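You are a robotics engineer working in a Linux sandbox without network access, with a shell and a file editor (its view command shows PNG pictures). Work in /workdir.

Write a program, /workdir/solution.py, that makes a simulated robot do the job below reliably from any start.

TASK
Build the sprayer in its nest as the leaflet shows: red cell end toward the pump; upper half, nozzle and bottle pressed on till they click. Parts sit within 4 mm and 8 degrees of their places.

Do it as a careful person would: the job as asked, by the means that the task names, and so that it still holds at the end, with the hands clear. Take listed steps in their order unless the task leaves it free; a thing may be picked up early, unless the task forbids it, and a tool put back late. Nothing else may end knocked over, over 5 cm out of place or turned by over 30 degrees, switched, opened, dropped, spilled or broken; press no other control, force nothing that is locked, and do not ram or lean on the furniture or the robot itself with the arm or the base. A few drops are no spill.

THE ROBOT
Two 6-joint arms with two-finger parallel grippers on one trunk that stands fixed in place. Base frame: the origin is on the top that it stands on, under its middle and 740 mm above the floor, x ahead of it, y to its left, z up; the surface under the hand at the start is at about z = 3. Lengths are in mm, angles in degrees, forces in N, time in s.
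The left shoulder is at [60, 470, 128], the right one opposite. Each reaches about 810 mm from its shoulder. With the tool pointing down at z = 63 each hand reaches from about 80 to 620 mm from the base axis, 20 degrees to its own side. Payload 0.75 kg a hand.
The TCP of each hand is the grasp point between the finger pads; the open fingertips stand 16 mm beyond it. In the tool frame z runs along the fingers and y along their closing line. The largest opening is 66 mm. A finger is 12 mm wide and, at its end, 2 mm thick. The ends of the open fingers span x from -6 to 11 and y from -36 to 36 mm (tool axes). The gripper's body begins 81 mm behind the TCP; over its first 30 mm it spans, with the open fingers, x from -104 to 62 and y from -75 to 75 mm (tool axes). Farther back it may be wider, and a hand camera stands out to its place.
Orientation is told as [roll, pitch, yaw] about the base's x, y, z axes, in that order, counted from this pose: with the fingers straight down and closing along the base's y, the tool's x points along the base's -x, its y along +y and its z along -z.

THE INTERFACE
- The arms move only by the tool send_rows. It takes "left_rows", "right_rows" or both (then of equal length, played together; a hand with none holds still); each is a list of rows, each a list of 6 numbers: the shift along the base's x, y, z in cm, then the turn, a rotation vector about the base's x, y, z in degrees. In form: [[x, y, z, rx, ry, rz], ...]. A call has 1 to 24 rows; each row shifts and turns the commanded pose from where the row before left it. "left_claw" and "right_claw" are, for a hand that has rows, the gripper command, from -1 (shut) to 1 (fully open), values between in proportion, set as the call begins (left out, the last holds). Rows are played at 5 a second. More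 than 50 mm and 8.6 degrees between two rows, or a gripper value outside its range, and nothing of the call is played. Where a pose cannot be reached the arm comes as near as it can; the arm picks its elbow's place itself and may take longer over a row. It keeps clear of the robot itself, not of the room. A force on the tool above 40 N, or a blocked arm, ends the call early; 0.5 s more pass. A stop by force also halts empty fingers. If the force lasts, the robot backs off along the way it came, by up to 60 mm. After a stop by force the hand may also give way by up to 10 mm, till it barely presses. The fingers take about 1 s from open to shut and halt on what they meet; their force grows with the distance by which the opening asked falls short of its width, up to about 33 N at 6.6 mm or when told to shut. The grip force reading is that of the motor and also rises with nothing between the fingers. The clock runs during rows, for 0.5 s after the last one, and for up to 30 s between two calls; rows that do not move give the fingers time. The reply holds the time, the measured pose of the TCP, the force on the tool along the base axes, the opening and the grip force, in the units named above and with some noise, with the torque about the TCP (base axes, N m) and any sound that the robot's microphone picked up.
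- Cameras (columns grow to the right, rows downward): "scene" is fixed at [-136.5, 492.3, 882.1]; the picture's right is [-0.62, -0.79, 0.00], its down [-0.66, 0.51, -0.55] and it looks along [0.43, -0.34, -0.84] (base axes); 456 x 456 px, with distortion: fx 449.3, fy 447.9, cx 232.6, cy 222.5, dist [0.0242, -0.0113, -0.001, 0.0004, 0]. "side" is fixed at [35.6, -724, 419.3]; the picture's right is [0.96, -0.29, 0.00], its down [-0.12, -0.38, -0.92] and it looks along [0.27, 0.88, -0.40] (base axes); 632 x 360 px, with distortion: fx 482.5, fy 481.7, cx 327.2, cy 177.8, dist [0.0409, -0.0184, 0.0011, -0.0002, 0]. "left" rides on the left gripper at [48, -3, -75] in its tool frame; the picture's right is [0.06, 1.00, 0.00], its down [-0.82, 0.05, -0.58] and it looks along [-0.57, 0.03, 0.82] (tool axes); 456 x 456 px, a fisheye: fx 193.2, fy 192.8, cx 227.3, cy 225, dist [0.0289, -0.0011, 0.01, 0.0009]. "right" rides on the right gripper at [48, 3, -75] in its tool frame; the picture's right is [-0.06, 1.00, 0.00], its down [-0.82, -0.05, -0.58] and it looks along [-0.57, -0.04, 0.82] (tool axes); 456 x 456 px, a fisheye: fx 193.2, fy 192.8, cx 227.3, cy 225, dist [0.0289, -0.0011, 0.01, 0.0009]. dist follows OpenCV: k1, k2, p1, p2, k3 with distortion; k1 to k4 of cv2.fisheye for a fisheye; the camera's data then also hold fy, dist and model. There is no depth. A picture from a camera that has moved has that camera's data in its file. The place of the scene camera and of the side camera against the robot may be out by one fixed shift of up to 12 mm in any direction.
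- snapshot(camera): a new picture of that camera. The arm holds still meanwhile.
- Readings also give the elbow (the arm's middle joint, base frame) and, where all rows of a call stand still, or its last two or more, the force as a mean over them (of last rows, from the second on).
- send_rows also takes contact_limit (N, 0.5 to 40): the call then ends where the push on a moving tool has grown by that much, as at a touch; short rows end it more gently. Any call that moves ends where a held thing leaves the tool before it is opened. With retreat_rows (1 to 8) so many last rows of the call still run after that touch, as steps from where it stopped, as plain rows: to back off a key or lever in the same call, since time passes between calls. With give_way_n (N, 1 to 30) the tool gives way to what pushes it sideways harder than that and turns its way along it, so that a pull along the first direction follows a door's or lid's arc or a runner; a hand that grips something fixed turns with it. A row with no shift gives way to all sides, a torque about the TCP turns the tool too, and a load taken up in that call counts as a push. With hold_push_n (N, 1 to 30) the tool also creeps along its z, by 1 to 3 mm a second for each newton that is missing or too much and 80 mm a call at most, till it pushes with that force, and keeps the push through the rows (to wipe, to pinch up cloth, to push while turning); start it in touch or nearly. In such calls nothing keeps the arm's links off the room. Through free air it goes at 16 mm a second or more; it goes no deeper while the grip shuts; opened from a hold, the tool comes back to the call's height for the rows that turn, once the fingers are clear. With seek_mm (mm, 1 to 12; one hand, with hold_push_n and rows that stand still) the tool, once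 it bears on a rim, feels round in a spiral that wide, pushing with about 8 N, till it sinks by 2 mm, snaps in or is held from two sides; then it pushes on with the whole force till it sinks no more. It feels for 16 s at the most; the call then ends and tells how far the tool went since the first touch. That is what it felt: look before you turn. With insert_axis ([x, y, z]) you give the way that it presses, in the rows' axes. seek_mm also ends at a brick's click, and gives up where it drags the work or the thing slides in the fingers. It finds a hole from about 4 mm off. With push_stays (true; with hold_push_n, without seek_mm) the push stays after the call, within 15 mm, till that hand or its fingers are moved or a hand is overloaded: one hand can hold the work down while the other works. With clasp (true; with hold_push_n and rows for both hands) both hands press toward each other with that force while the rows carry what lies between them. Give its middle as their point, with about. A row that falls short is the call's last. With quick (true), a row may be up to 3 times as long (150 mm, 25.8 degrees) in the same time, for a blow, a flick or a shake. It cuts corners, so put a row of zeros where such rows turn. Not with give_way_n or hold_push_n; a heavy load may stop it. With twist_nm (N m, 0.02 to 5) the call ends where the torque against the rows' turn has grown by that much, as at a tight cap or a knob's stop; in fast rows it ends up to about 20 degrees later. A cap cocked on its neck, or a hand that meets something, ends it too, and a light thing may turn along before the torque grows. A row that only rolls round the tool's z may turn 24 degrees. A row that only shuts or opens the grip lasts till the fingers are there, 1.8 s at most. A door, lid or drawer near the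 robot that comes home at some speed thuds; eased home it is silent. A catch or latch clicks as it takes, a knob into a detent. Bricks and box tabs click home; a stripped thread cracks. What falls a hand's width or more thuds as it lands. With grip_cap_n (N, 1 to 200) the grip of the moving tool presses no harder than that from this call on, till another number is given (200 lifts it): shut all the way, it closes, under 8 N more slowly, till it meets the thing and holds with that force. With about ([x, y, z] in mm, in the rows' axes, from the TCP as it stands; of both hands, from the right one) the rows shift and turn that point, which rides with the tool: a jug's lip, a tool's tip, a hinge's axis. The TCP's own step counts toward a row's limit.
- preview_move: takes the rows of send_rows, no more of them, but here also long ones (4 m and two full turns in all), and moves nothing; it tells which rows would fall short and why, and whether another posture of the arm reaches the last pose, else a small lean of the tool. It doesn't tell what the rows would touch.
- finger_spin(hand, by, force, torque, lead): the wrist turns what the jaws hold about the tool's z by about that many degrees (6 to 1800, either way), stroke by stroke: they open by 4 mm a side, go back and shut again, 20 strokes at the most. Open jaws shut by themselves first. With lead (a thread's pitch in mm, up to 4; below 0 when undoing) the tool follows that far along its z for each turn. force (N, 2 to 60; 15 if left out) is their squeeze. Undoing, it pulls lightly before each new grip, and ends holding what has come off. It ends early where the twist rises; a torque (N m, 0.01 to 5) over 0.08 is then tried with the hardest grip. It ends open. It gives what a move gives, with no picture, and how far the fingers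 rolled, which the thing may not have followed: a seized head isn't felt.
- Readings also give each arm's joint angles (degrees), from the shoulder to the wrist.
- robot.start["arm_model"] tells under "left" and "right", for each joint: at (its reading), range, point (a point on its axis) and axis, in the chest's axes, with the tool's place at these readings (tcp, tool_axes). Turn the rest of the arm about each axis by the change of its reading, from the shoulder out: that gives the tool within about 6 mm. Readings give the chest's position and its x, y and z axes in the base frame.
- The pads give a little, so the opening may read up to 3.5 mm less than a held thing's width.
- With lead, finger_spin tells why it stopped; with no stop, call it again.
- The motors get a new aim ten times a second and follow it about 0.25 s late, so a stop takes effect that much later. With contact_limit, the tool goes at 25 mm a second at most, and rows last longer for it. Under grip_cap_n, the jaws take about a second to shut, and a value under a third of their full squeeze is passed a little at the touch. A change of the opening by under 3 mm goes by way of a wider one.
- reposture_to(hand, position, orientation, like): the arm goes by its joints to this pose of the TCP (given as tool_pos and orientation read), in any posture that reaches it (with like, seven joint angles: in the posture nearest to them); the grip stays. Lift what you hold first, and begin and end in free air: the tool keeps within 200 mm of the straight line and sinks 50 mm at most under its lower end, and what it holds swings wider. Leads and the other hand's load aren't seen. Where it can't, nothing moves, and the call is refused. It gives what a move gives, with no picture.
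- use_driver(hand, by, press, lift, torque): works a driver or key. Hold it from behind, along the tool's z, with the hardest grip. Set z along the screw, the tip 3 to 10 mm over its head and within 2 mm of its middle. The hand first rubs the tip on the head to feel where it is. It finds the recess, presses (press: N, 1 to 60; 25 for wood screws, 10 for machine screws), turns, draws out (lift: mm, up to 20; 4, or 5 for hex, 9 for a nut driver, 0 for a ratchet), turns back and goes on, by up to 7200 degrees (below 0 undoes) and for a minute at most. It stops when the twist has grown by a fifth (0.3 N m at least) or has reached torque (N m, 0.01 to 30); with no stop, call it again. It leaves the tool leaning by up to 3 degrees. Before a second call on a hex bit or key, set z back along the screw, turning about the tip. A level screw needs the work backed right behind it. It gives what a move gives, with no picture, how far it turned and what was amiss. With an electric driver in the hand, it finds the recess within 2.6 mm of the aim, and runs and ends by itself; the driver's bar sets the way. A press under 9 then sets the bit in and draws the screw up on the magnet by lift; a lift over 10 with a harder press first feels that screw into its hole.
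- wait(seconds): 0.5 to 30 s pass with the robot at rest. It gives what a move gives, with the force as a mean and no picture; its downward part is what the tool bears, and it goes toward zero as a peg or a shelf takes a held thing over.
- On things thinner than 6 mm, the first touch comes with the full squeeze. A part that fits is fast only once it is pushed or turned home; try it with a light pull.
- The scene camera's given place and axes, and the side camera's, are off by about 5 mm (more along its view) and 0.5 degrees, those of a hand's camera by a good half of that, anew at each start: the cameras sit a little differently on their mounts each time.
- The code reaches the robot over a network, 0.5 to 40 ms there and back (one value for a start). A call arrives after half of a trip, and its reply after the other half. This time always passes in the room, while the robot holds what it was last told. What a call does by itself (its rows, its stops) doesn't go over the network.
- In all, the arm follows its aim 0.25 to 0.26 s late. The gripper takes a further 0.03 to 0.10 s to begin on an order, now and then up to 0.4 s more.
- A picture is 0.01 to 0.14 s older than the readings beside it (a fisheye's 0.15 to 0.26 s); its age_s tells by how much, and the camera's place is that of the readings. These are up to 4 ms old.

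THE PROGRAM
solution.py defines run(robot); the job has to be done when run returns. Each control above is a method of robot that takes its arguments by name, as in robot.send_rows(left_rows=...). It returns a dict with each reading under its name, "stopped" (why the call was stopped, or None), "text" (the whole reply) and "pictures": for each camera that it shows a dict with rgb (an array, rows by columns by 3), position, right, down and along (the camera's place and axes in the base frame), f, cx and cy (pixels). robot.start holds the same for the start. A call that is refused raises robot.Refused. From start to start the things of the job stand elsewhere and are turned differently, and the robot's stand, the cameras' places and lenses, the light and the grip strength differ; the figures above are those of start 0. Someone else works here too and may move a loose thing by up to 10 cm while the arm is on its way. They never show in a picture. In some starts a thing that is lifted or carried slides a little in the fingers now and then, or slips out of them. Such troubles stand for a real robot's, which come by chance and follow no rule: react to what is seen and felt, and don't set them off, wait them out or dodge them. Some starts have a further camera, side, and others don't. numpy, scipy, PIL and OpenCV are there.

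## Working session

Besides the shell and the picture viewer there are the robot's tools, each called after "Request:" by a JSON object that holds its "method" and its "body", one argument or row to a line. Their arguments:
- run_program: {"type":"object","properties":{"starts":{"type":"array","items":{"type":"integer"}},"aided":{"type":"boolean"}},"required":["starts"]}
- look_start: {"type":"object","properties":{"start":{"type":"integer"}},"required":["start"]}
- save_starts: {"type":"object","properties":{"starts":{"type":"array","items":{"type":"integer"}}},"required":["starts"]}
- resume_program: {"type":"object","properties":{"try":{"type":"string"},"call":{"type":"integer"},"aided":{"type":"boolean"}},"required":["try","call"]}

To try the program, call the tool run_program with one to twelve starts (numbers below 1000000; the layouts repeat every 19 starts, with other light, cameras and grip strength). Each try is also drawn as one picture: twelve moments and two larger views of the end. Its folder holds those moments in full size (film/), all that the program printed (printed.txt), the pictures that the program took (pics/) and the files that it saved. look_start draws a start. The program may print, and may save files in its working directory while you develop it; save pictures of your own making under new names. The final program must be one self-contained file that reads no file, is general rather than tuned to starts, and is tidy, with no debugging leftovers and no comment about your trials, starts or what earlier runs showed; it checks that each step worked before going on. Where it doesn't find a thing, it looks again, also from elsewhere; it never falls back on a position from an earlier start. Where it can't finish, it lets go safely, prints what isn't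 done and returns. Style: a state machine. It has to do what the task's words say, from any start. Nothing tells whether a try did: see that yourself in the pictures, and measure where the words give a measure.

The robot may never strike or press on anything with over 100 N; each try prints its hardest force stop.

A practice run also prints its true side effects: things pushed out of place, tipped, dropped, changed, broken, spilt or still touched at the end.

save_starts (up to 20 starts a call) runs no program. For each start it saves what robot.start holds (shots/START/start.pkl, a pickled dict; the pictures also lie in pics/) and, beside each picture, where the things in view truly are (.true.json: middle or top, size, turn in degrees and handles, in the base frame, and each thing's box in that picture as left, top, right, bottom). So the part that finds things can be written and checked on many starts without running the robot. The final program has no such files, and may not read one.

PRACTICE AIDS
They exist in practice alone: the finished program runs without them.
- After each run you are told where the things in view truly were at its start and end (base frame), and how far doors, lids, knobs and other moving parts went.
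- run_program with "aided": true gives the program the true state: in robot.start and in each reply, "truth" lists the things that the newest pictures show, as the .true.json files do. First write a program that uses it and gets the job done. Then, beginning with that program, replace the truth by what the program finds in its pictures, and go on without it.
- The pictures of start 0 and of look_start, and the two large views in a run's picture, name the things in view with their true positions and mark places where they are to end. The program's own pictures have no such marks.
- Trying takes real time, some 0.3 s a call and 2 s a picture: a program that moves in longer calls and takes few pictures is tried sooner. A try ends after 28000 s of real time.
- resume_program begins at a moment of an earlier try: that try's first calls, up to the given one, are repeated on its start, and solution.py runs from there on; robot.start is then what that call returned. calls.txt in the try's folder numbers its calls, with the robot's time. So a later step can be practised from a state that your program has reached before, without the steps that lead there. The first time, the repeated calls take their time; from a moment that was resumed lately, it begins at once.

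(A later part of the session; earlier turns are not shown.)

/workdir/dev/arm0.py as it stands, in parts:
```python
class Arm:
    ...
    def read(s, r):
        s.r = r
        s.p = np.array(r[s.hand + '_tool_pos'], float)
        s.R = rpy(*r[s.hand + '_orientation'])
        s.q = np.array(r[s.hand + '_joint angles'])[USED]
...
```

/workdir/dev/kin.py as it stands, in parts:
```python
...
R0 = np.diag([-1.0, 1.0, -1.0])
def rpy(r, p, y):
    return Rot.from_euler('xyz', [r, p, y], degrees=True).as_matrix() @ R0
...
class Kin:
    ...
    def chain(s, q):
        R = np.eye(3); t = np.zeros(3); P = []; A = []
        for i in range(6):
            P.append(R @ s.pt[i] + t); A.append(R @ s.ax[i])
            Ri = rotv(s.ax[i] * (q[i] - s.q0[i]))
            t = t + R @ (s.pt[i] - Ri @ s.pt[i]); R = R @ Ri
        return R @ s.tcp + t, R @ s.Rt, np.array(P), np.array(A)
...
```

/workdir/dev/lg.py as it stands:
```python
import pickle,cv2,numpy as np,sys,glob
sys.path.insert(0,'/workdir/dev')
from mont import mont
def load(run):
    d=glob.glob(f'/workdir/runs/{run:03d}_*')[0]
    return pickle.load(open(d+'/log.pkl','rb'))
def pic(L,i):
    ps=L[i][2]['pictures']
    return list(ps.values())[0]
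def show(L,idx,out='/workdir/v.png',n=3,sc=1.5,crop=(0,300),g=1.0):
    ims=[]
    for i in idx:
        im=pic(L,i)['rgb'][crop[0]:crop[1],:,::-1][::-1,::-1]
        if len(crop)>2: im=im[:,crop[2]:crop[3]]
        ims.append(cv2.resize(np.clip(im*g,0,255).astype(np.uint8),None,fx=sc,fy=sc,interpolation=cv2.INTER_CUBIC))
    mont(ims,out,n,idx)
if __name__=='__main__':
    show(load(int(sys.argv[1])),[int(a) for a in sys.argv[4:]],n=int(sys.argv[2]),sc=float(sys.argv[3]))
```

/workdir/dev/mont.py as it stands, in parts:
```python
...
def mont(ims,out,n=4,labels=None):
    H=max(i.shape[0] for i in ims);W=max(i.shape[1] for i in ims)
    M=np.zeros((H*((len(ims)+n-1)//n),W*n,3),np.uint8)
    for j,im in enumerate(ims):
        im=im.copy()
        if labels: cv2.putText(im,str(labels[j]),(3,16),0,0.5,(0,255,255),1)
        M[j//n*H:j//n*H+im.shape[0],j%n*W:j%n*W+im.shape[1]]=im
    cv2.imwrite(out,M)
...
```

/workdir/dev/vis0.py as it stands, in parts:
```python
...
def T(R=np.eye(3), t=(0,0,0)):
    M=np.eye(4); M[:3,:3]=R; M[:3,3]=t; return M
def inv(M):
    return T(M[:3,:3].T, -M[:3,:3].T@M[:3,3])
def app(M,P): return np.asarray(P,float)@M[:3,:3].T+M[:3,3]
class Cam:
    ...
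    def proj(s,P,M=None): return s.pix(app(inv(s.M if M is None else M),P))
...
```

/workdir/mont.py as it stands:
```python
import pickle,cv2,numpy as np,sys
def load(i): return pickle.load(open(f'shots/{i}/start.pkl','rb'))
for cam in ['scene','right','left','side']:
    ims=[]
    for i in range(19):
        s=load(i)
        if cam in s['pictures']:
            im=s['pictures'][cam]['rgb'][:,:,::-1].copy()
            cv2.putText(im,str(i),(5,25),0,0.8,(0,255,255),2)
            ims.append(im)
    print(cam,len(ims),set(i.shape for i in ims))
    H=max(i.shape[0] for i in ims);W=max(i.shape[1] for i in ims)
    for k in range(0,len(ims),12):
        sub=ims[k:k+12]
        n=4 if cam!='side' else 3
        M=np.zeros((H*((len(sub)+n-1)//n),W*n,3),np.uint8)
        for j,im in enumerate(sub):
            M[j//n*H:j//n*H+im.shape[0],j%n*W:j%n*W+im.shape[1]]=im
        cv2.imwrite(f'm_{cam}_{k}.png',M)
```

View /workdir/v.png

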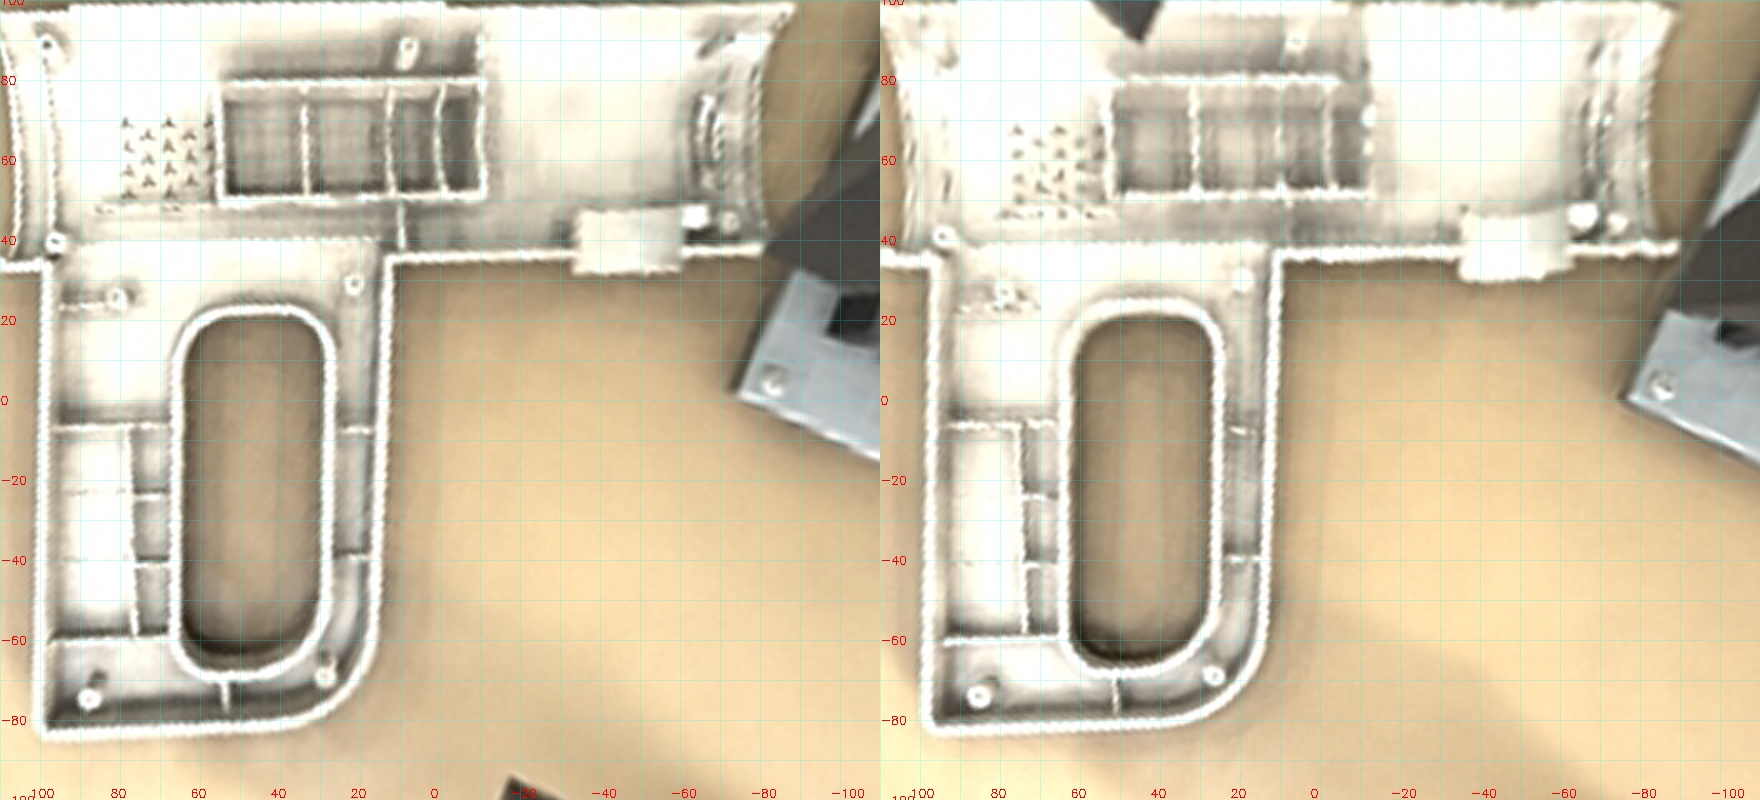

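```bash
cd /workdir/dev; python3 -c "
from vis0 import *
def reg(o,K,h,sel=lambda t:True):
    L=[x for x in o if x[1]==h and sel(x[0])]; tau=[];lag=[]
    for x in L:
        p,R,P,A=K.chain(x[5]); J=np.c_[np.cross(A,p-P)/1000,A]; tau.append(J@np.r_[x[6],x[7]]); lag.append(x[5]-x[3])
    tau=np.array(tau);lag=np.array(lag)
    print(h,'kp Nm/deg',np.array([np.polyfit(lag[:,j],tau[:,j],1)[0] for j in range(6)]),'inv',np.array([1/np.polyfit(tau[:,j],lag[:,j],1)[0] for j in range(6)]),'corr',np.array([np.corrcoef(lag[:,j],tau[:,j])[0,1] for j in range(6)]),'tau sd',tau.std(0))
S=pickle.load(open('../shots/10/start.pkl','rb'))
o=pickle.load(open(glob.glob('../runs/008*/arm.pkl')[0],'rb'))
for h in ('left','right'): reg(o,Kin(S,h),h)
for s in (5,6,13):
    S=pickle.load(open(f'../shots/{s}/start.pkl','rb')); off,o=pickle.load(open(f'../runs/007_start{s}/arm.pkl','rb')); reg(o,Kin(S,'right'),'right',lambda t:t[:1] in 'bf')
for s in range(19):
    S=pickle.load(open(f'../shots/{s}/start.pkl','rb'))
    print(s,[(c,np.median(S['pictures'][c]['rgb'][30:180,100:350].reshape(-1,3),0).astype(int).tolist(),int(np.percentile(S['pictures'][c]['rgb'][...,1],99.5))) for c in ('left','right')])
"
```

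```text
left kp Nm/deg [0.19 0.62 2.14 0.15 0.4  0.02] inv [ 7.56  1.96  5.19  2.7  25.25  0.94] corr [0.16 0.56 0.64 0.23 0.13 0.13] tau sd [0.21 0.63 1.24 0.11 0.77 0.03]
right kp Nm/deg [0.33 0.72 2.39 0.21 0.35 0.01] inv [ 4.36  2.38  4.33  1.52 22.75  1.59] corr [0.27 0.55 0.74 0.37 0.12 0.09] tau sd [0.21 0.76 1.41 0.11 0.83 0.03]
right kp Nm/deg [ 1.05  0.64 -0.07 -0.08  1.26  0.  ] inv [   9.09    5.47 -237.04  -16.16    8.45    4.67] corr [ 0.34  0.34 -0.02 -0.07  0.39  0.03] tau sd [0.35 0.84 1.47 0.11 1.05 0.02]
right kp Nm/deg [0.14 0.68 1.53 0.09 1.16 0.  ] inv [ 59.55   2.9   15.25   8.26   7.96 330.62] corr [0.05 0.48 0.32 0.11 0.38 0.  ] tau sd [0.28 0.56 1.12 0.11 0.71 0.02]
right kp Nm/deg [0.12 0.63 2.92 0.24 1.34 0.03] inv [62.48  2.82  9.97  6.67  8.58  0.63] corr [0.04 0.47 0.54 0.19 0.4  0.23] tau sd [0.25 0.52 1.09 0.12 0.66 0.03]
0 [('left', [129, 119, 102], 205), ('right', [127, 122, 115], 226)]
1 [('left', [186, 181, 178], 255), ('right', [121, 111, 91], 194)]
2 [('left', [142, 125, 103], 205), ('right', [112, 115, 112], 197)]
3 [('left', [156, 142, 121], 253), ('right', [127, 119, 115], 237)]
4 [('left', [98, 93, 82], 160), ('right', [120, 113, 99], 206)]
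5 [('left', [155, 154, 142], 248), ('right', [175, 169, 150], 255)]
6 [('left', [119, 110, 92], 184), ('right', [104, 101, 91], 181)]
7 [('left', [97, 86, 64], 159), ('right', [95, 85, 73], 181)]
8 [('left', [124, 118, 106], 220), ('right', [136, 136, 122], 244)]
9 [('left', [144, 120, 98], 199), ('right', [122, 107, 94], 187)]
10 [('left', [102, 121, 119], 202), ('right', [118, 112, 100], 202)]
11 [('left', [148, 136, 122], 225), ('right', [135, 121, 103], 221)]
12 [('left', [141, 130, 113], 231), ('right', [96, 90, 83], 197)]
13 [('left', [123, 108, 85], 227), ('right', [94, 86, 78], 208)]
14 [('left', [120, 115, 102], 205), ('right', [103, 103, 96], 221)]
15 [('left', [136, 118, 94], 202), ('right', [101, 92, 78], 176)]
16 [('left', [122, 109, 93], 187), ('right', [105, 101, 93], 185)]
17 [('left', [129, 120, 104], 176), ('right', [116, 112, 104], 185)]
18 [('left', [186, 175, 144], 255), ('right', [164, 158, 133], 248)]
```

```bash
cd /workdir/dev; cat > finger_ba.py <<'E'
from ba import *
F=T(R0)
def fcam(p,r,h):
    c=Cam(p); tool=T(rpy(*r[h+'_orientation']),r[h+'_tool_pos']); c.read=F@inv(tool)@c.read; c.M=c.read.copy(); c.open=r[h+'_opening']; c.h=h; return c
groups=[]
for s in range(19):
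    S=pickle.load(open(f'../shots/{s}/start.pkl','rb'))
    for h in ('left','right'):
        g=[fcam(S['pictures'][h],S,h)]
        if s in (5,6,13):
            L=pickle.load(open(f'../runs/007_start{s}/log.pkl','rb')); n=len(L)
            for k in (n-12,n-9,n-6): g.append(fcam(pic(L,k+(1 if h=='left' else 2)),L[k][2],h))
        groups.append((s,h,g))
if __name__=='__main__':
    for h in ('left','right'): print(np.mean([inv(F)@g[0].read for s,hh,g in groups if hh==h],0).round(4).tolist())
    ims=[]
    for s,h,g in groups:
        if s==6 and h=='right':
            for c in (g[0],g[2]):
                im=cv2.resize(np.clip(c.rgb[160:360,60:400,::-1]*1.8,0,255).astype(np.uint8),None,fx=2.6,fy=2.6,interpolation=cv2.INTER_CUBIC)
                for sg in (-1,1):
                    for x,col in ((-6,(0,0,255)),(0,(0,255,0)),(6,(255,0,0)),(12,(255,255,0))):
                        for z in (16,8,0,-10,-20,-30,-40):
                            u=(c.proj(app(F,[x,sg*c.open/2,z]))-[60,160]+.5)*2.6; cv2.circle(im,tuple(u.astype(int)),2,col,-1)
                ims.append(im)
    mont(ims,'../v.png',2)
E
python3 finger_ba.py
```

```text
[[0.0597, -0.8169, -0.5737, 47.5298], [0.9982, 0.0488, 0.0343, -2.8436], [-0.0001, -0.5747, 0.8184, -75.8569], [0.0, 0.0, 0.0, 1.0]]
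[[-0.0598, -0.8168, -0.5738, 47.5871], [0.9982, -0.0489, -0.0344, 2.8508], [0.0001, -0.5748, 0.8183, -75.3822], [0.0, 0.0, 0.0, 1.0]]
```

View /workdir/v.png

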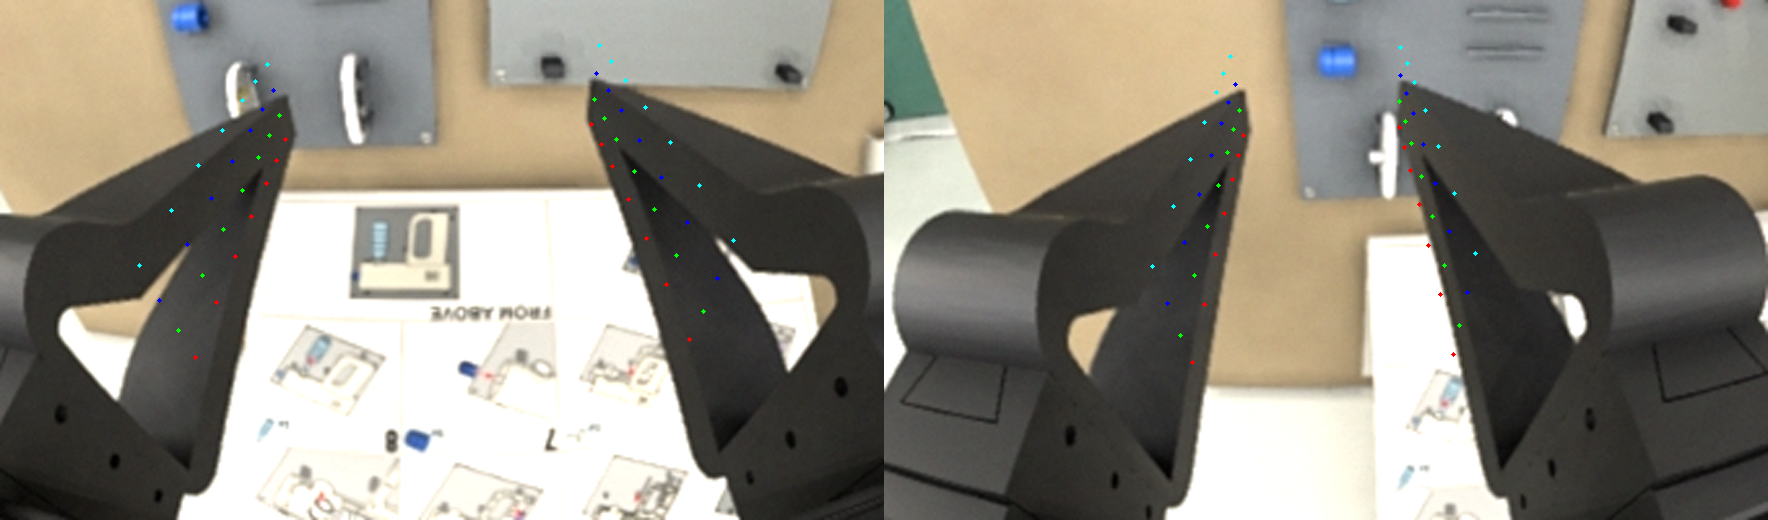

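```bash
cd /workdir; ls; ls dev runs; cat dev/kin.py dev/arm0.py dev/vis0.py dev/lg.py dev/mont.py
```

```text
dev
exp1.py
m_left_0.png
m_left_12.png
m_right_0.png
m_right_12.png
m_scene_0.png
m_scene_12.png
m_side_0.png
m_side_12.png
mask.png
mont.py
pics
runs
shots
solution.py
start0
v.png
v2.png
dev:
allnest.py
arm0.py
armana.pkl
armana.py
ba.py
base.py
finger_ba.py
kin.py
lg.py
mont.py
nest6.pkl
nest_ba.py
plot.py
undist.py
vis0.py

runs:
002_start2
003_start6
004_start6
005_start1
006_start1
007_start13
007_start5
007_start6
008_start10
import math, pickle, os, time
import numpy as np, cv2
from scipy.spatial.transform import Rotation as Rot
R0 = np.diag([-1.0, 1.0, -1.0])
def rpy(r, p, y):
    return Rot.from_euler('xyz', [r, p, y], degrees=True).as_matrix() @ R0
def rotv(v):
    return cv2.Rodrigues(np.radians(np.asarray(v, float)))[0]
def vrot(R):
    return np.degrees(Rot.from_matrix(R).as_rotvec())
USED = [0, 1, 3, 4, 5, 6]
class Kin:
    def __init__(s, start, hand):
        m = start['arm_model'][hand]
        s.q0 = np.array(m['at'])[USED]
        s.base = np.array([0, 0, 128.0])
        s.pt = np.array(m['point'])[USED] + s.base
        s.ax = np.array(m['axis'])[USED]; s.ax /= np.linalg.norm(s.ax, axis=1)[:, None]
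        s.tcp = np.array(m['tcp']) + s.base
        u, _, v = np.linalg.svd(np.array(m['tool_axes']).T); s.Rt = u @ v
        s.lim = np.array(m['range'])[USED]
    def chain(s, q):
        R = np.eye(3); t = np.zeros(3); P = []; A = []
        for i in range(6):
            P.append(R @ s.pt[i] + t); A.append(R @ s.ax[i])
            Ri = rotv(s.ax[i] * (q[i] - s.q0[i]))
            t = t + R @ (s.pt[i] - Ri @ s.pt[i]); R = R @ Ri
        return R @ s.tcp + t, R @ s.Rt, np.array(P), np.array(A)
    def fk(s, q):
        return s.chain(q)[:2]
    def ik(s, p, R, q):
        q = np.array(q, float)
        for i in range(40):
            p1, R1, P, A = s.chain(q)
            e = np.r_[p - p1, np.radians(vrot(R @ R1.T)) * 200]
            if np.abs(e).max() < 1e-3: break
            J = np.c_[np.cross(A, p1 - P), A * 200].T
            d = np.degrees(np.linalg.solve(J.T @ J + 1.0 * np.eye(6), J.T @ e))
            q += d * min(1, 20 / np.abs(d).max())
        return q
class Log:
    def __init__(s, robot):
        s._r = robot; s.start = robot.start; s.Refused = robot.Refused; s.log = [('start', {}, s._strip(robot.start))]; s.n = 0
    def _strip(s, r):
        r = dict(r); r['pictures'] = {c: dict(p) for c, p in r.get('pictures', {}).items()}; return r
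    def __getattr__(s, name):
        def f(**kw):
            r = getattr(s._r, name)(**kw); s.log.append((name, kw, s._strip(r))); return r
        return f
    def save(s):
        pickle.dump(s.log, open('log.pkl', 'wb'))
class Arm:
    def __init__(s, robot, hand):
        s.robot, s.hand = robot, hand
        s.K = Kin(robot.start, hand)
        s.read(robot.start)
        s.cp, s.cR = s.p.copy(), s.R.copy()
    def read(s, r):
        s.r = r
        s.p = np.array(r[s.hand + '_tool_pos'], float)
        s.R = rpy(*r[s.hand + '_orientation'])
        s.q = np.array(r[s.hand + '_joint angles'])[USED]
    def rows(s, p, R, step=40, turn=8):
        d = np.asarray(p, float) - s.cp; w = vrot(R @ s.cR.T)
        n = max(1, int(math.ceil(max(np.linalg.norm(d) / step, np.linalg.norm(w) / turn))))
        return [list(d / n / 10) + list(w / n)] * n
    def go(s, p, R=None, claw=None, step=40, turn=8, still=0, **kw):
        R = s.cR if R is None else R
        rows = s.rows(p, R, step, turn) + [[0.0] * 6] * still
        while rows:
            a = {s.hand + '_rows': rows[:24]}
            if claw is not None: a[s.hand + '_claw'] = claw
            r = s.robot.send_rows(**a, **kw)
            rows = rows[24:]
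        s.cp, s.cR = np.array(p, float), R
        s.read(r)
        if r['stopped']: print('STOP', r['stopped'])
        return r
    def snap(s):
        return s.robot.snapshot(camera=s.hand)['pictures'][s.hand]
def toolR(yaw, tilt=0, roll=0):
    return rotv([0, 0, yaw]) @ rotv([0, -tilt, 0]) @ rotv([roll, 0, 0]) @ R0
def view_pose(target, yaw, tilt, dist, ang=8, roll=0):
    R = toolR(yaw, tilt, roll)
    d = R @ np.array([-math.sin(math.radians(ang)), 0, math.cos(math.radians(ang))])
    cam = np.asarray(target, float) - dist * d
    return cam - R @ np.array([48, 0, -75.0]), R
import numpy as np, cv2, math
from kin import *
from lg import *
np.set_printoptions(precision=2,suppress=True,linewidth=180)
def T(R=np.eye(3), t=(0,0,0)):
    M=np.eye(4); M[:3,:3]=R; M[:3,3]=t; return M
def inv(M):
    return T(M[:3,:3].T, -M[:3,:3].T@M[:3,3])
def app(M,P): return np.asarray(P,float)@M[:3,:3].T+M[:3,3]
class Cam:
    def __init__(s,p):
        s.rgb=p['rgb']; s.f=np.array([p['f'],p['fy']]); s.c=np.array([p['cx'],p['cy']]); s.k=np.array(p['dist']); s.fish=p['model']=='fisheye'
        u,_,v=np.linalg.svd(np.array([p['right'],p['down'],p['along']]).T)
        s.read=T(u@v,p['position']); s.M=s.read.copy()
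    def pix(s,Q):
        r=np.hypot(Q[...,0],Q[...,1]); k=s.k
        if s.fish:
            t=np.arctan2(r,Q[...,2]); t2=t*t
            g=t*(1+t2*(k[0]+t2*(k[1]+t2*(k[2]+t2*k[3]))))/np.maximum(r,1e-9)
            return s.c+s.f*Q[...,:2]*g[...,None]
        z=np.maximum(Q[...,2],1e-3); x=Q[...,0]/z; y=Q[...,1]/z; r2=np.minimum(x*x+y*y,2); g=1+r2*(k[0]+r2*(k[1]+r2*k[4]))
        return s.c+s.f*np.stack([x*g+2*k[2]*x*y+k[3]*(r2+2*x*x),y*g+k[2]*(r2+2*y*y)+2*k[3]*x*y],-1)
    def proj(s,P,M=None): return s.pix(app(inv(s.M if M is None else M),P))
    def ray(s,px):
        xy=(np.asarray(px,float)-s.c)/s.f; k=s.k; td=np.linalg.norm(xy,axis=-1); t=td.copy()
        for i in range(8):
            t2=t*t; t=t-(t*(1+t2*(k[0]+t2*(k[1]+t2*(k[2]+t2*k[3]))))-td)/(1+t2*(3*k[0]+t2*(5*k[1]+t2*(7*k[2]+t2*9*k[3]))))
        return np.concatenate([xy*(np.sin(t)/np.maximum(td,1e-9))[...,None],np.cos(t)[...,None]],-1)
    def onz(s,px,z):
        d=s.ray(px)@s.M[:3,:3].T; o=s.M[:3,3]
        return o+d*((z-o[2])/d[...,2])[...,None]
    def ortho(s,x0,x1,y0,y1,z,res,F=np.eye(4),img=None):
        xs=x1-(np.arange(int((x1-x0)*res))+.5)/res; ys=y1-(np.arange(int((y1-y0)*res))+.5)/res
        X,Y=np.meshgrid(xs,ys,indexing='ij'); P=app(F,np.stack([X,Y,np.full_like(X,z)],-1))
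        return cv2.remap(s.rgb if img is None else img,s.proj(P).astype(np.float32),None,cv2.INTER_CUBIC)
def grid(im,x0,x1,y0,y1,res,step=10,lab=20,alpha=0.25):
    im=np.ascontiguousarray(im[:,:,::-1]); o=im.copy()
    for x in range(int(math.ceil(x0/step))*step,int(x1)+1,step):
        r=int(round((x1-x)*res-.5)); cv2.line(o,(0,r),(im.shape[1],r),(255,255,0),1)
        if x%lab==0: cv2.putText(im,str(x),(0,r+4),0,0.4,(0,0,255),1); cv2.putText(o,str(x),(0,r+4),0,0.4,(0,0,255),1)
    for y in range(int(math.ceil(y0/step))*step,int(y1)+1,step):
        c=int(round((y1-y)*res-.5)); cv2.line(o,(c,0),(c,im.shape[0]),(255,255,0),1)
        if y%lab==0: cv2.putText(im,str(y),(c-10,im.shape[0]-3),0,0.4,(0,0,255),1); cv2.putText(o,str(y),(c-10,im.shape[0]-3),0,0.4,(0,0,255),1)
    return cv2.addWeighted(im,1-alpha,o,alpha,0)
import pickle,cv2,numpy as np,sys,glob
sys.path.insert(0,'/workdir/dev')
from mont import mont
def load(run):
    d=glob.glob(f'/workdir/runs/{run:03d}_*')[0]
    return pickle.load(open(d+'/log.pkl','rb'))
def pic(L,i):
    ps=L[i][2]['pictures']
    return list(ps.values())[0]
def show(L,idx,out='/workdir/v.png',n=3,sc=1.5,crop=(0,300),g=1.0):
    ims=[]
    for i in idx:
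        im=pic(L,i)['rgb'][crop[0]:crop[1],:,::-1][::-1,::-1]
        if len(crop)>2: im=im[:,crop[2]:crop[3]]
        ims.append(cv2.resize(np.clip(im*g,0,255).astype(np.uint8),None,fx=sc,fy=sc,interpolation=cv2.INTER_CUBIC))
    mont(ims,out,n,idx)
if __name__=='__main__':
    show(load(int(sys.argv[1])),[int(a) for a in sys.argv[4:]],n=int(sys.argv[2]),sc=float(sys.argv[3]))
import cv2,numpy as np,sys
def mont(ims,out,n=4,labels=None):
    H=max(i.shape[0] for i in ims);W=max(i.shape[1] for i in ims)
    M=np.zeros((H*((len(ims)+n-1)//n),W*n,3),np.uint8)
    for j,im in enumerate(ims):
        im=im.copy()
        if labels: cv2.putText(im,str(labels[j]),(3,16),0,0.5,(0,255,255),1)
        M[j//n*H:j//n*H+im.shape[0],j%n*W:j%n*W+im.shape[1]]=im
    cv2.imwrite(out,M)
if __name__=='__main__':
    out=sys.argv[1]; n=int(sys.argv[2]); sc=float(sys.argv[3]); flip=int(sys.argv[4]); fs=sys.argv[5:]
    ims=[cv2.imread(f) for f in fs]
    ims=[cv2.resize(i[::-1,::-1] if flip else i,None,fx=sc,fy=sc,interpolation=cv2.INTER_CUBIC if sc>1 else cv2.INTER_AREA) for i in ims]
    mont(ims,out,n,[f.split('/')[-1][:-4] for f in fs])
```

```bash
cd /workdir; cat dev/ba.py dev/nest_ba.py dev/finger_ba.py; cat exp1.py
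```

```text
from vis0 import *
from scipy.optimize import least_squares
import scipy.sparse as sp
def box(x0,x1,y0,y1,z0,z1): return np.array([[x,y,z] for x in (x0,x1) for y in (y0,y1) for z in (z0,z1)],float)
def channel(cam,name):
    if not hasattr(cam,'ch'): cam.ch={}
    if name not in cam.ch:
        im=cv2.GaussianBlur(cam.rgb.astype(np.float32),(0,0),0.5)+8; R,G,B=im[...,0],im[...,1],im[...,2]
        s=lambda a:a/ np.float32(np.median(G[40:170,120:340]))
        cam.ch[name]={'dark':lambda:-s((R+G+B)/3),'white':lambda:s(B),'blue':lambda:2*(B-R)/(B+R),'purple':lambda:2*(R+B-2*G)/(R+B+2*G),'lum':lambda:s(G)}[name]()
    return cam.ch[name]
def hulls(solids,eye):
    out=[]
    for V in solids:
        d=V-eye; g=(d[:,:2]/np.maximum(-d[:,2:],1e-3)).astype(np.float32)
        h=cv2.convexHull(g*1000,returnPoints=False,clockwise=False)[:,0]
        out.append((h,g[h].astype(float)))
    return out
def inside(poly,g,m=0.0):
    e=np.roll(poly,-1,0)-poly; n=np.c_[e[:,1],-e[:,0]]; n/=np.maximum(np.linalg.norm(n,axis=1),1e-12)[:,None]
    return ((g@n.T-(poly*n).sum(1))<m).all(1)
def samples(solids,chs,eye,step=3.0,occ=None):
    H=hulls(solids,eye); off=np.cumsum([0]+[len(V) for V in solids]); A=np.vstack(solids); S=[]
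    for k,(h,g) in enumerate(H):
        if chs[k] is None: continue
        V=solids[k]; a=h; b=np.roll(h,-1); L=np.linalg.norm(V[a]-V[b],axis=1)
        gl=np.linalg.norm(g-np.roll(g,-1,0),axis=1)*np.linalg.norm(V[a]-eye,axis=1); L=np.minimum(L,gl)
        cum=np.r_[0,np.cumsum(L)]; st=min(step,cum[-1]/16); u=np.arange(st/2,cum[-1],st); i=np.searchsorted(cum,u)-1; f=(u-cum[i])/L[i]
        P=V[a[i]]*(1-f[:,None])+V[b[i]]*f[:,None]; d=P-eye; G=d[:,:2]/np.maximum(-d[:,2:],1e-3); ok=np.ones(len(P),bool)
        for j,(h2,g2) in enumerate(H):
            if j!=k and (occ is None or occ(k,j)): ok&=~inside(g2,G,0.006)
        S.append(np.c_[off[k]+a[i],off[k]+b[i],f,np.full(len(f),k)][ok])
    return np.vstack(S)
def pts(A,S):
    a=A[S[:,0].astype(int)]; b=A[S[:,1].astype(int)]; t=b-a
    return a+t*S[:,2:3], t/np.linalg.norm(t,axis=1)[:,None]
def measure(cam,P,Tn,chn,K,mask,thr=0.04):
    u=cam.proj(P); t=cam.proj(P+0.3*Tn)-u; t/=np.maximum(np.linalg.norm(t,axis=1),1e-9)[:,None]; n=np.c_[-t[:,1],t[:,0]]
    s=np.arange(-K-1,K+1.01,0.5); best=np.zeros(len(P)); w=np.zeros(len(P))
    m=(u[:,None]+n[:,None]*s[None,:,None]).astype(np.float32)
    ok=cv2.remap(mask,m,None,cv2.INTER_NEAREST).min(1)>0
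    for name in set(chn):
        i=np.array([c==name for c in chn])&ok
        if not i.any(): continue
        ch=channel(cam,name.strip('+-')); v=sum(cv2.remap(ch,(m[i]+d*t[i][:,None]).astype(np.float32),None,cv2.INTER_LINEAR) for d in (-1,0,1))/3
        g=v[:,:-2]-v[:,2:]
        if name[0]=='+': g=np.abs(g)
        if name[0]=='-': g=-g
        ss=s[1:-1]; pk=(g[:,1:-1]>=g[:,:-2])&(g[:,1:-1]>=g[:,2:])
        sc=np.where(pk,g[:,1:-1],0)*np.exp(-0.5*(ss[1:-1]/(K*0.8))**2); j=sc.argmax(1)+1; r=np.arange(len(j))
        a,b,c=g[r,j-1],g[r,j],g[r,j+1]; best[i]=ss[j]+0.5*np.clip(0.5*(a-c)/np.minimum(a-2*b+c,-1e-9),-.5,.5); w[i]=sc[r,j-1]>thr
    return u+n*best[:,None],n,w>0,best
def dpose(M,d):
    return T(cv2.Rodrigues(np.asarray(d[3:],float)/200)[0]@M[:3,:3],M[:3,3]+d[:3])
def static_mask(cams,grow=7):
    mx=np.percentile([c.rgb[...,1]/np.median(c.rgb[40:170,120:340,1]) for c in cams],70,axis=0)
    m=(mx>0.72).astype(np.uint8); n,l,st,_=cv2.connectedComponentsWithStats(m); m=(l==1+st[1:,4].argmax()).astype(np.uint8)
    return cv2.erode(m,np.ones((grow,grow),np.uint8),borderValue=0)
def bundle(cams,masks,model,th,free,Ks,occ=None,camsig=(8,8),fixcam=False,step=3.0,thsig=3.0,sampler=None,verbose=True):
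    th=dict(th); th0=dict(th)
    for it,K in enumerate(Ks):
        fr=[] if (K>3.5 and not fixcam) else free
        sol,chs=model(th); A=np.vstack(sol); dA=[]
        for k in fr:
            t2=dict(th); t2[k]+=0.05; dA.append(np.vstack(model(t2)[0]))
        n=len(fr); N=n+6*len(cams); H=np.zeros((N,N)); g=np.zeros(N); allr=[]; recs=[]
        for ci,c in enumerate(cams):
            S=(sampler or samples)(sol,chs,c.M[:3,3],step,occ); P,Tn=pts(A,S)
            q,nr,ok,b=measure(c,P,Tn,[chs[int(k)] for k in S[:,3]],K,masks[ci]); S,P,q,nr=S[ok],P[ok],q[ok],nr[ok]
            u=c.proj(P); r=((q-u)*nr).sum(1); J=np.zeros((len(P),n+6))
            for j in range(n): J[:,j]=((c.proj(pts(dA[j],S)[0])-u)*nr).sum(1)/0.05
            for j in range(6): J[:,n+j]=((c.proj(P,dpose(c.M,np.eye(6)[j]*0.05))-u)*nr).sum(1)/0.05
            sg=max(0.35,K/4); w=1/(1+(r/sg)**2)**1.5/sg**2; idx=np.r_[np.arange(n),n+6*ci+np.arange(6)]
            H[np.ix_(idx,idx)]+=J.T@(J*w[:,None]); g[idx]+=J.T@(w*r); allr.append(r); c.rec=(q,r,S[:,3].astype(int)); c.nfit=len(r)
            M0=getattr(c,'prior',c.read); d0=np.r_[M0[:3,3]-c.M[:3,3],np.radians(vrot(M0[:3,:3]@c.M[:3,:3].T))*200]; W=np.repeat(1/np.array(camsig,float)**2,3)
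            if fixcam: W=W*0+1e9; d0*=0
            H[idx[n:],idx[n:]]+=W; g[idx[n:]]+=W*d0
        for j,k in enumerate(fr): H[j,j]+=1/thsig**2; g[j]+=(th0[k]-th[k])/thsig**2
        d=np.linalg.solve(H,g)
        for j,k in enumerate(fr): th[k]+=d[j]
        for ci,c in enumerate(cams): c.M=dpose(c.M,d[n+6*ci:n+6*ci+6])
        r=np.concatenate(allr)
    if verbose: print('n',len(r),'med',np.median(np.abs(r)).round(3),'inl',(np.abs(r)<0.7).mean().round(2))
    return th
def overlay(c,sol,chs,sc=2,occ=None,crop=(0,260,0,456),sampler=None,step=1.5,g=1.0):
    im=cv2.resize(np.clip(c.rgb[:,:,::-1]*g,0,255).astype(np.uint8),None,fx=sc,fy=sc,interpolation=cv2.INTER_CUBIC)
    P=pts(np.vstack(sol),(sampler or samples)(sol,chs,c.M[:3,3],step,occ))[0]
    for x,y in (c.proj(P)+.5)*sc-.5:
        if 0<=x<im.shape[1]-1 and 0<=y<im.shape[0]-1: im[int(round(y)),int(round(x))]=(0,0,255)
    return np.ascontiguousarray(im[int(crop[0]*sc):int(crop[1]*sc),int(crop[2]*sc):int(crop[3]*sc)][::-1,::-1])
from ba import *
L=load(6); idx=list(range(3,73,2)); cams=[Cam(pic(L,i)) for i in idx]
mask=static_mask([Cam(pic(L,i)) for i in list(range(3,73,2))+[148,150,152,155,157,159,161]])
cv2.imwrite('/workdir/mask.png',mask*255)
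th=dict(x0=181,x1=399,y0=-137,y1=100,ax0=204,ax1=296,ay0=44,ay1=71,ah=13,bx0=222,bx1=296,by0=-10,by1=-2,bh=13,
  p0x=380,p0y=68,p1x=380,p1y=-96,p2x=315,p2y=-100,p3x=284,p3y=-14,p4x=211,p4y=76,p5x=194,p5y=41,pw=6,pt=6,ph=25,pc=3,pch=5,
  tx0=176,tx1=440,ty0=-352,ty1=-172)
OUT=[(1,0),(1,0),(-1,0),(0,-1),(0,1),(-1,0)]
def post(x,y,o,t):
    o=np.array([o[0],o[1],0.]); s=np.array([-o[1],o[0],0]); c=np.array([x,y,0.])
    return np.array([c+o*a+s*w+[0,0,z] for a,z in ((0,8),(t['pt'],8),(t['pt'],t['ph']),(t['pc'],t['ph']),(0,t['ph']-t['pch'])) for w in (-t['pw'],t['pw'])])
def model(t):
    sol=[box(t['x0'],t['x1'],t['y0'],t['y1'],0,8),box(t['tx0'],t['tx1'],t['ty0'],t['ty1'],0,6),box(t['ax0'],t['ax1'],t['ay0'],t['ay1'],8,t['ah']),box(t['bx0'],t['bx1'],t['by0'],t['by1'],8,t['bh'])]
    sol+=[post(t[f'p{i}x'],t[f'p{i}y'],OUT[i],t) for i in range(6)]
    return sol,['blue','blue']+['dark']*8
occ=lambda k,j: j>1
if __name__=='__main__':
    masks=[mask]*len(cams)
    th=bundle(cams,masks,model,th,list(th),[8,8,6,6,4,3.4,3.4,3,3,3,3,2.5,2.5,2,2,2,2],occ,camsig=(3,5))
    print({k:round(float(v),2) for k,v in th.items()})
    for i,c in zip(idx,cams): print(i,c.nfit,np.median(np.abs(c.rec[1])).round(2),c.M[:3,3]-c.read[:3,3],vrot(c.M[:3,:3]@c.read[:3,:3].T))
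    sol,chs=model(th)
    mont([overlay(cams[idx.index(i)],sol,chs,2,occ) for i in (13,33,49,69)],'/workdir/v.png',2)
    pickle.dump((th,{i:c.M for i,c in zip(idx,cams)}),open('/workdir/dev/nest6.pkl','wb'))
from ba import *
F=T(R0)
def fcam(p,r,h):
    c=Cam(p); tool=T(rpy(*r[h+'_orientation']),r[h+'_tool_pos']); c.read=F@inv(tool)@c.read; c.M=c.read.copy(); c.open=r[h+'_opening']; c.h=h; return c
groups=[]
for s in range(19):
    S=pickle.load(open(f'../shots/{s}/start.pkl','rb'))
    for h in ('left','right'):
        g=[fcam(S['pictures'][h],S,h)]
        if s in (5,6,13):
            L=pickle.load(open(f'../runs/007_start{s}/log.pkl','rb')); n=len(L)
            for k in (n-12,n-9,n-6): g.append(fcam(pic(L,k+(1 if h=='left' else 2)),L[k][2],h))
        groups.append((s,h,g))
if __name__=='__main__':
    for h in ('left','right'): print(np.mean([inv(F)@g[0].read for s,hh,g in groups if hh==h],0).round(4).tolist())
    ims=[]
    for s,h,g in groups:
        if s==6 and h=='right':
            for c in (g[0],g[2]):
                im=cv2.resize(np.clip(c.rgb[160:360,60:400,::-1]*1.8,0,255).astype(np.uint8),None,fx=2.6,fy=2.6,interpolation=cv2.INTER_CUBIC)
                for sg in (-1,1):
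                    for x,col in ((-6,(0,0,255)),(0,(0,255,0)),(6,(255,0,0)),(12,(255,255,0))):
                        for z in (16,8,0,-10,-20,-30,-40):
                            u=(c.proj(app(F,[x,sg*c.open/2,z]))-[60,160]+.5)*2.6; cv2.circle(im,tuple(u.astype(int)),2,col,-1)
                ims.append(im)
    mont(ims,'../v.png',2)
def run(robot):
    out = []
    K = {h: Kin(robot.start, h) for h in ('left', 'right')}
    qc = {h: K[h].q0.copy() for h in K}
    def go(qs, n=1, still=0, tag=''):
        kw = {}
        for h in K:
            rows = []
            for i in range(n):
                p0, R0_ = K[h].fk(qc[h] + (qs[h] - qc[h]) * i / n); p1, R1 = K[h].fk(qc[h] + (qs[h] - qc[h]) * (i + 1) / n)
                rows.append(list((p1 - p0) / 10) + list(vrot(R1 @ R0_.T)))
            kw[h + '_rows'] = rows + [[0.0] * 6] * still
        r = robot.send_rows(**kw)
        for h in K:
            qc[h] = qs[h].copy()
            qj = np.array(r[h + '_joint angles'])[USED]
            qm = K[h].ik(np.array(r[h + '_tool_pos']), rpy(*r[h + '_orientation']), qj)
            out.append((tag, h, r['clock'], qc[h].copy(), qj, qm, r[h + '_wrist_force'], r[h + '_wrist_torque'], r[h + '_tool_pos'], r[h + '_elbow']))
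        return r
    home = {'left': K['left'].ik(np.array([280., 120, 90]), R0, qc['left']), 'right': K['right'].ik(np.array([300., -130, 90]), R0, qc['right'])}
    go(home, 12, tag='home')
    rng = np.random.default_rng(1)
    for n in (1, 3):
        for i in range(150):
            go({h: home[h] + rng.uniform(-1, 1, 6) * [0.8, 1.3, 1.3, 1, 1.2, 1] for h in K}, n, 0, tag=f'r{n}')
            if i % 10 == 0: go(dict(qc), 1, 2, tag='rest')
    pickle.dump(out, open('arm.pkl', 'wb'))
```

Request:
{"method": "look_start", "body": {
  "start": 6
}}

```text
clock: 0.0
left_tool_pos: [325.5, 134.6, 216.4]
left_orientation: [0.7, 0.6, -0.3]
left_wrist_force: [0.5, 0.4, 0.6]
left_wrist_torque: [0.01, -0.01, -0.02]
left_opening: 66.0
left_finger_force: 0.0
left_joint angles: [51.6, 14.2, 0.0, 73.5, 0.1, 93.2, 51.2]
left_elbow: [141.8, 367.4, 404.3]
right_tool_pos: [314.0, -159.7, 217.3]
right_orientation: [-0.7, 0.6, 0.3]
right_wrist_force: [-0.7, -0.3, -0.3]
right_wrist_torque: [-0.01, 0.03, 0.0]
right_opening: 66.2
right_finger_force: 0.1
right_joint angles: [50.7, 8.7, 0.0, 81.1, 0.0, 91.1, 50.3]
right_elbow: [125.7, -392.3, 417.3]
chest position: [0.2, 0.1, 128.0]
chest axes: [[1.0, 0.0, 0.0], [0.0, 1.0, 0.0], [0.0, 0.0, 1.0]]
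pictures: runs/009_start6/pics/000_scene.png, runs/009_start6/pics/000_right.png, runs/009_start6/pics/000_left.png, runs/009_start6/pics/000_side.png
```

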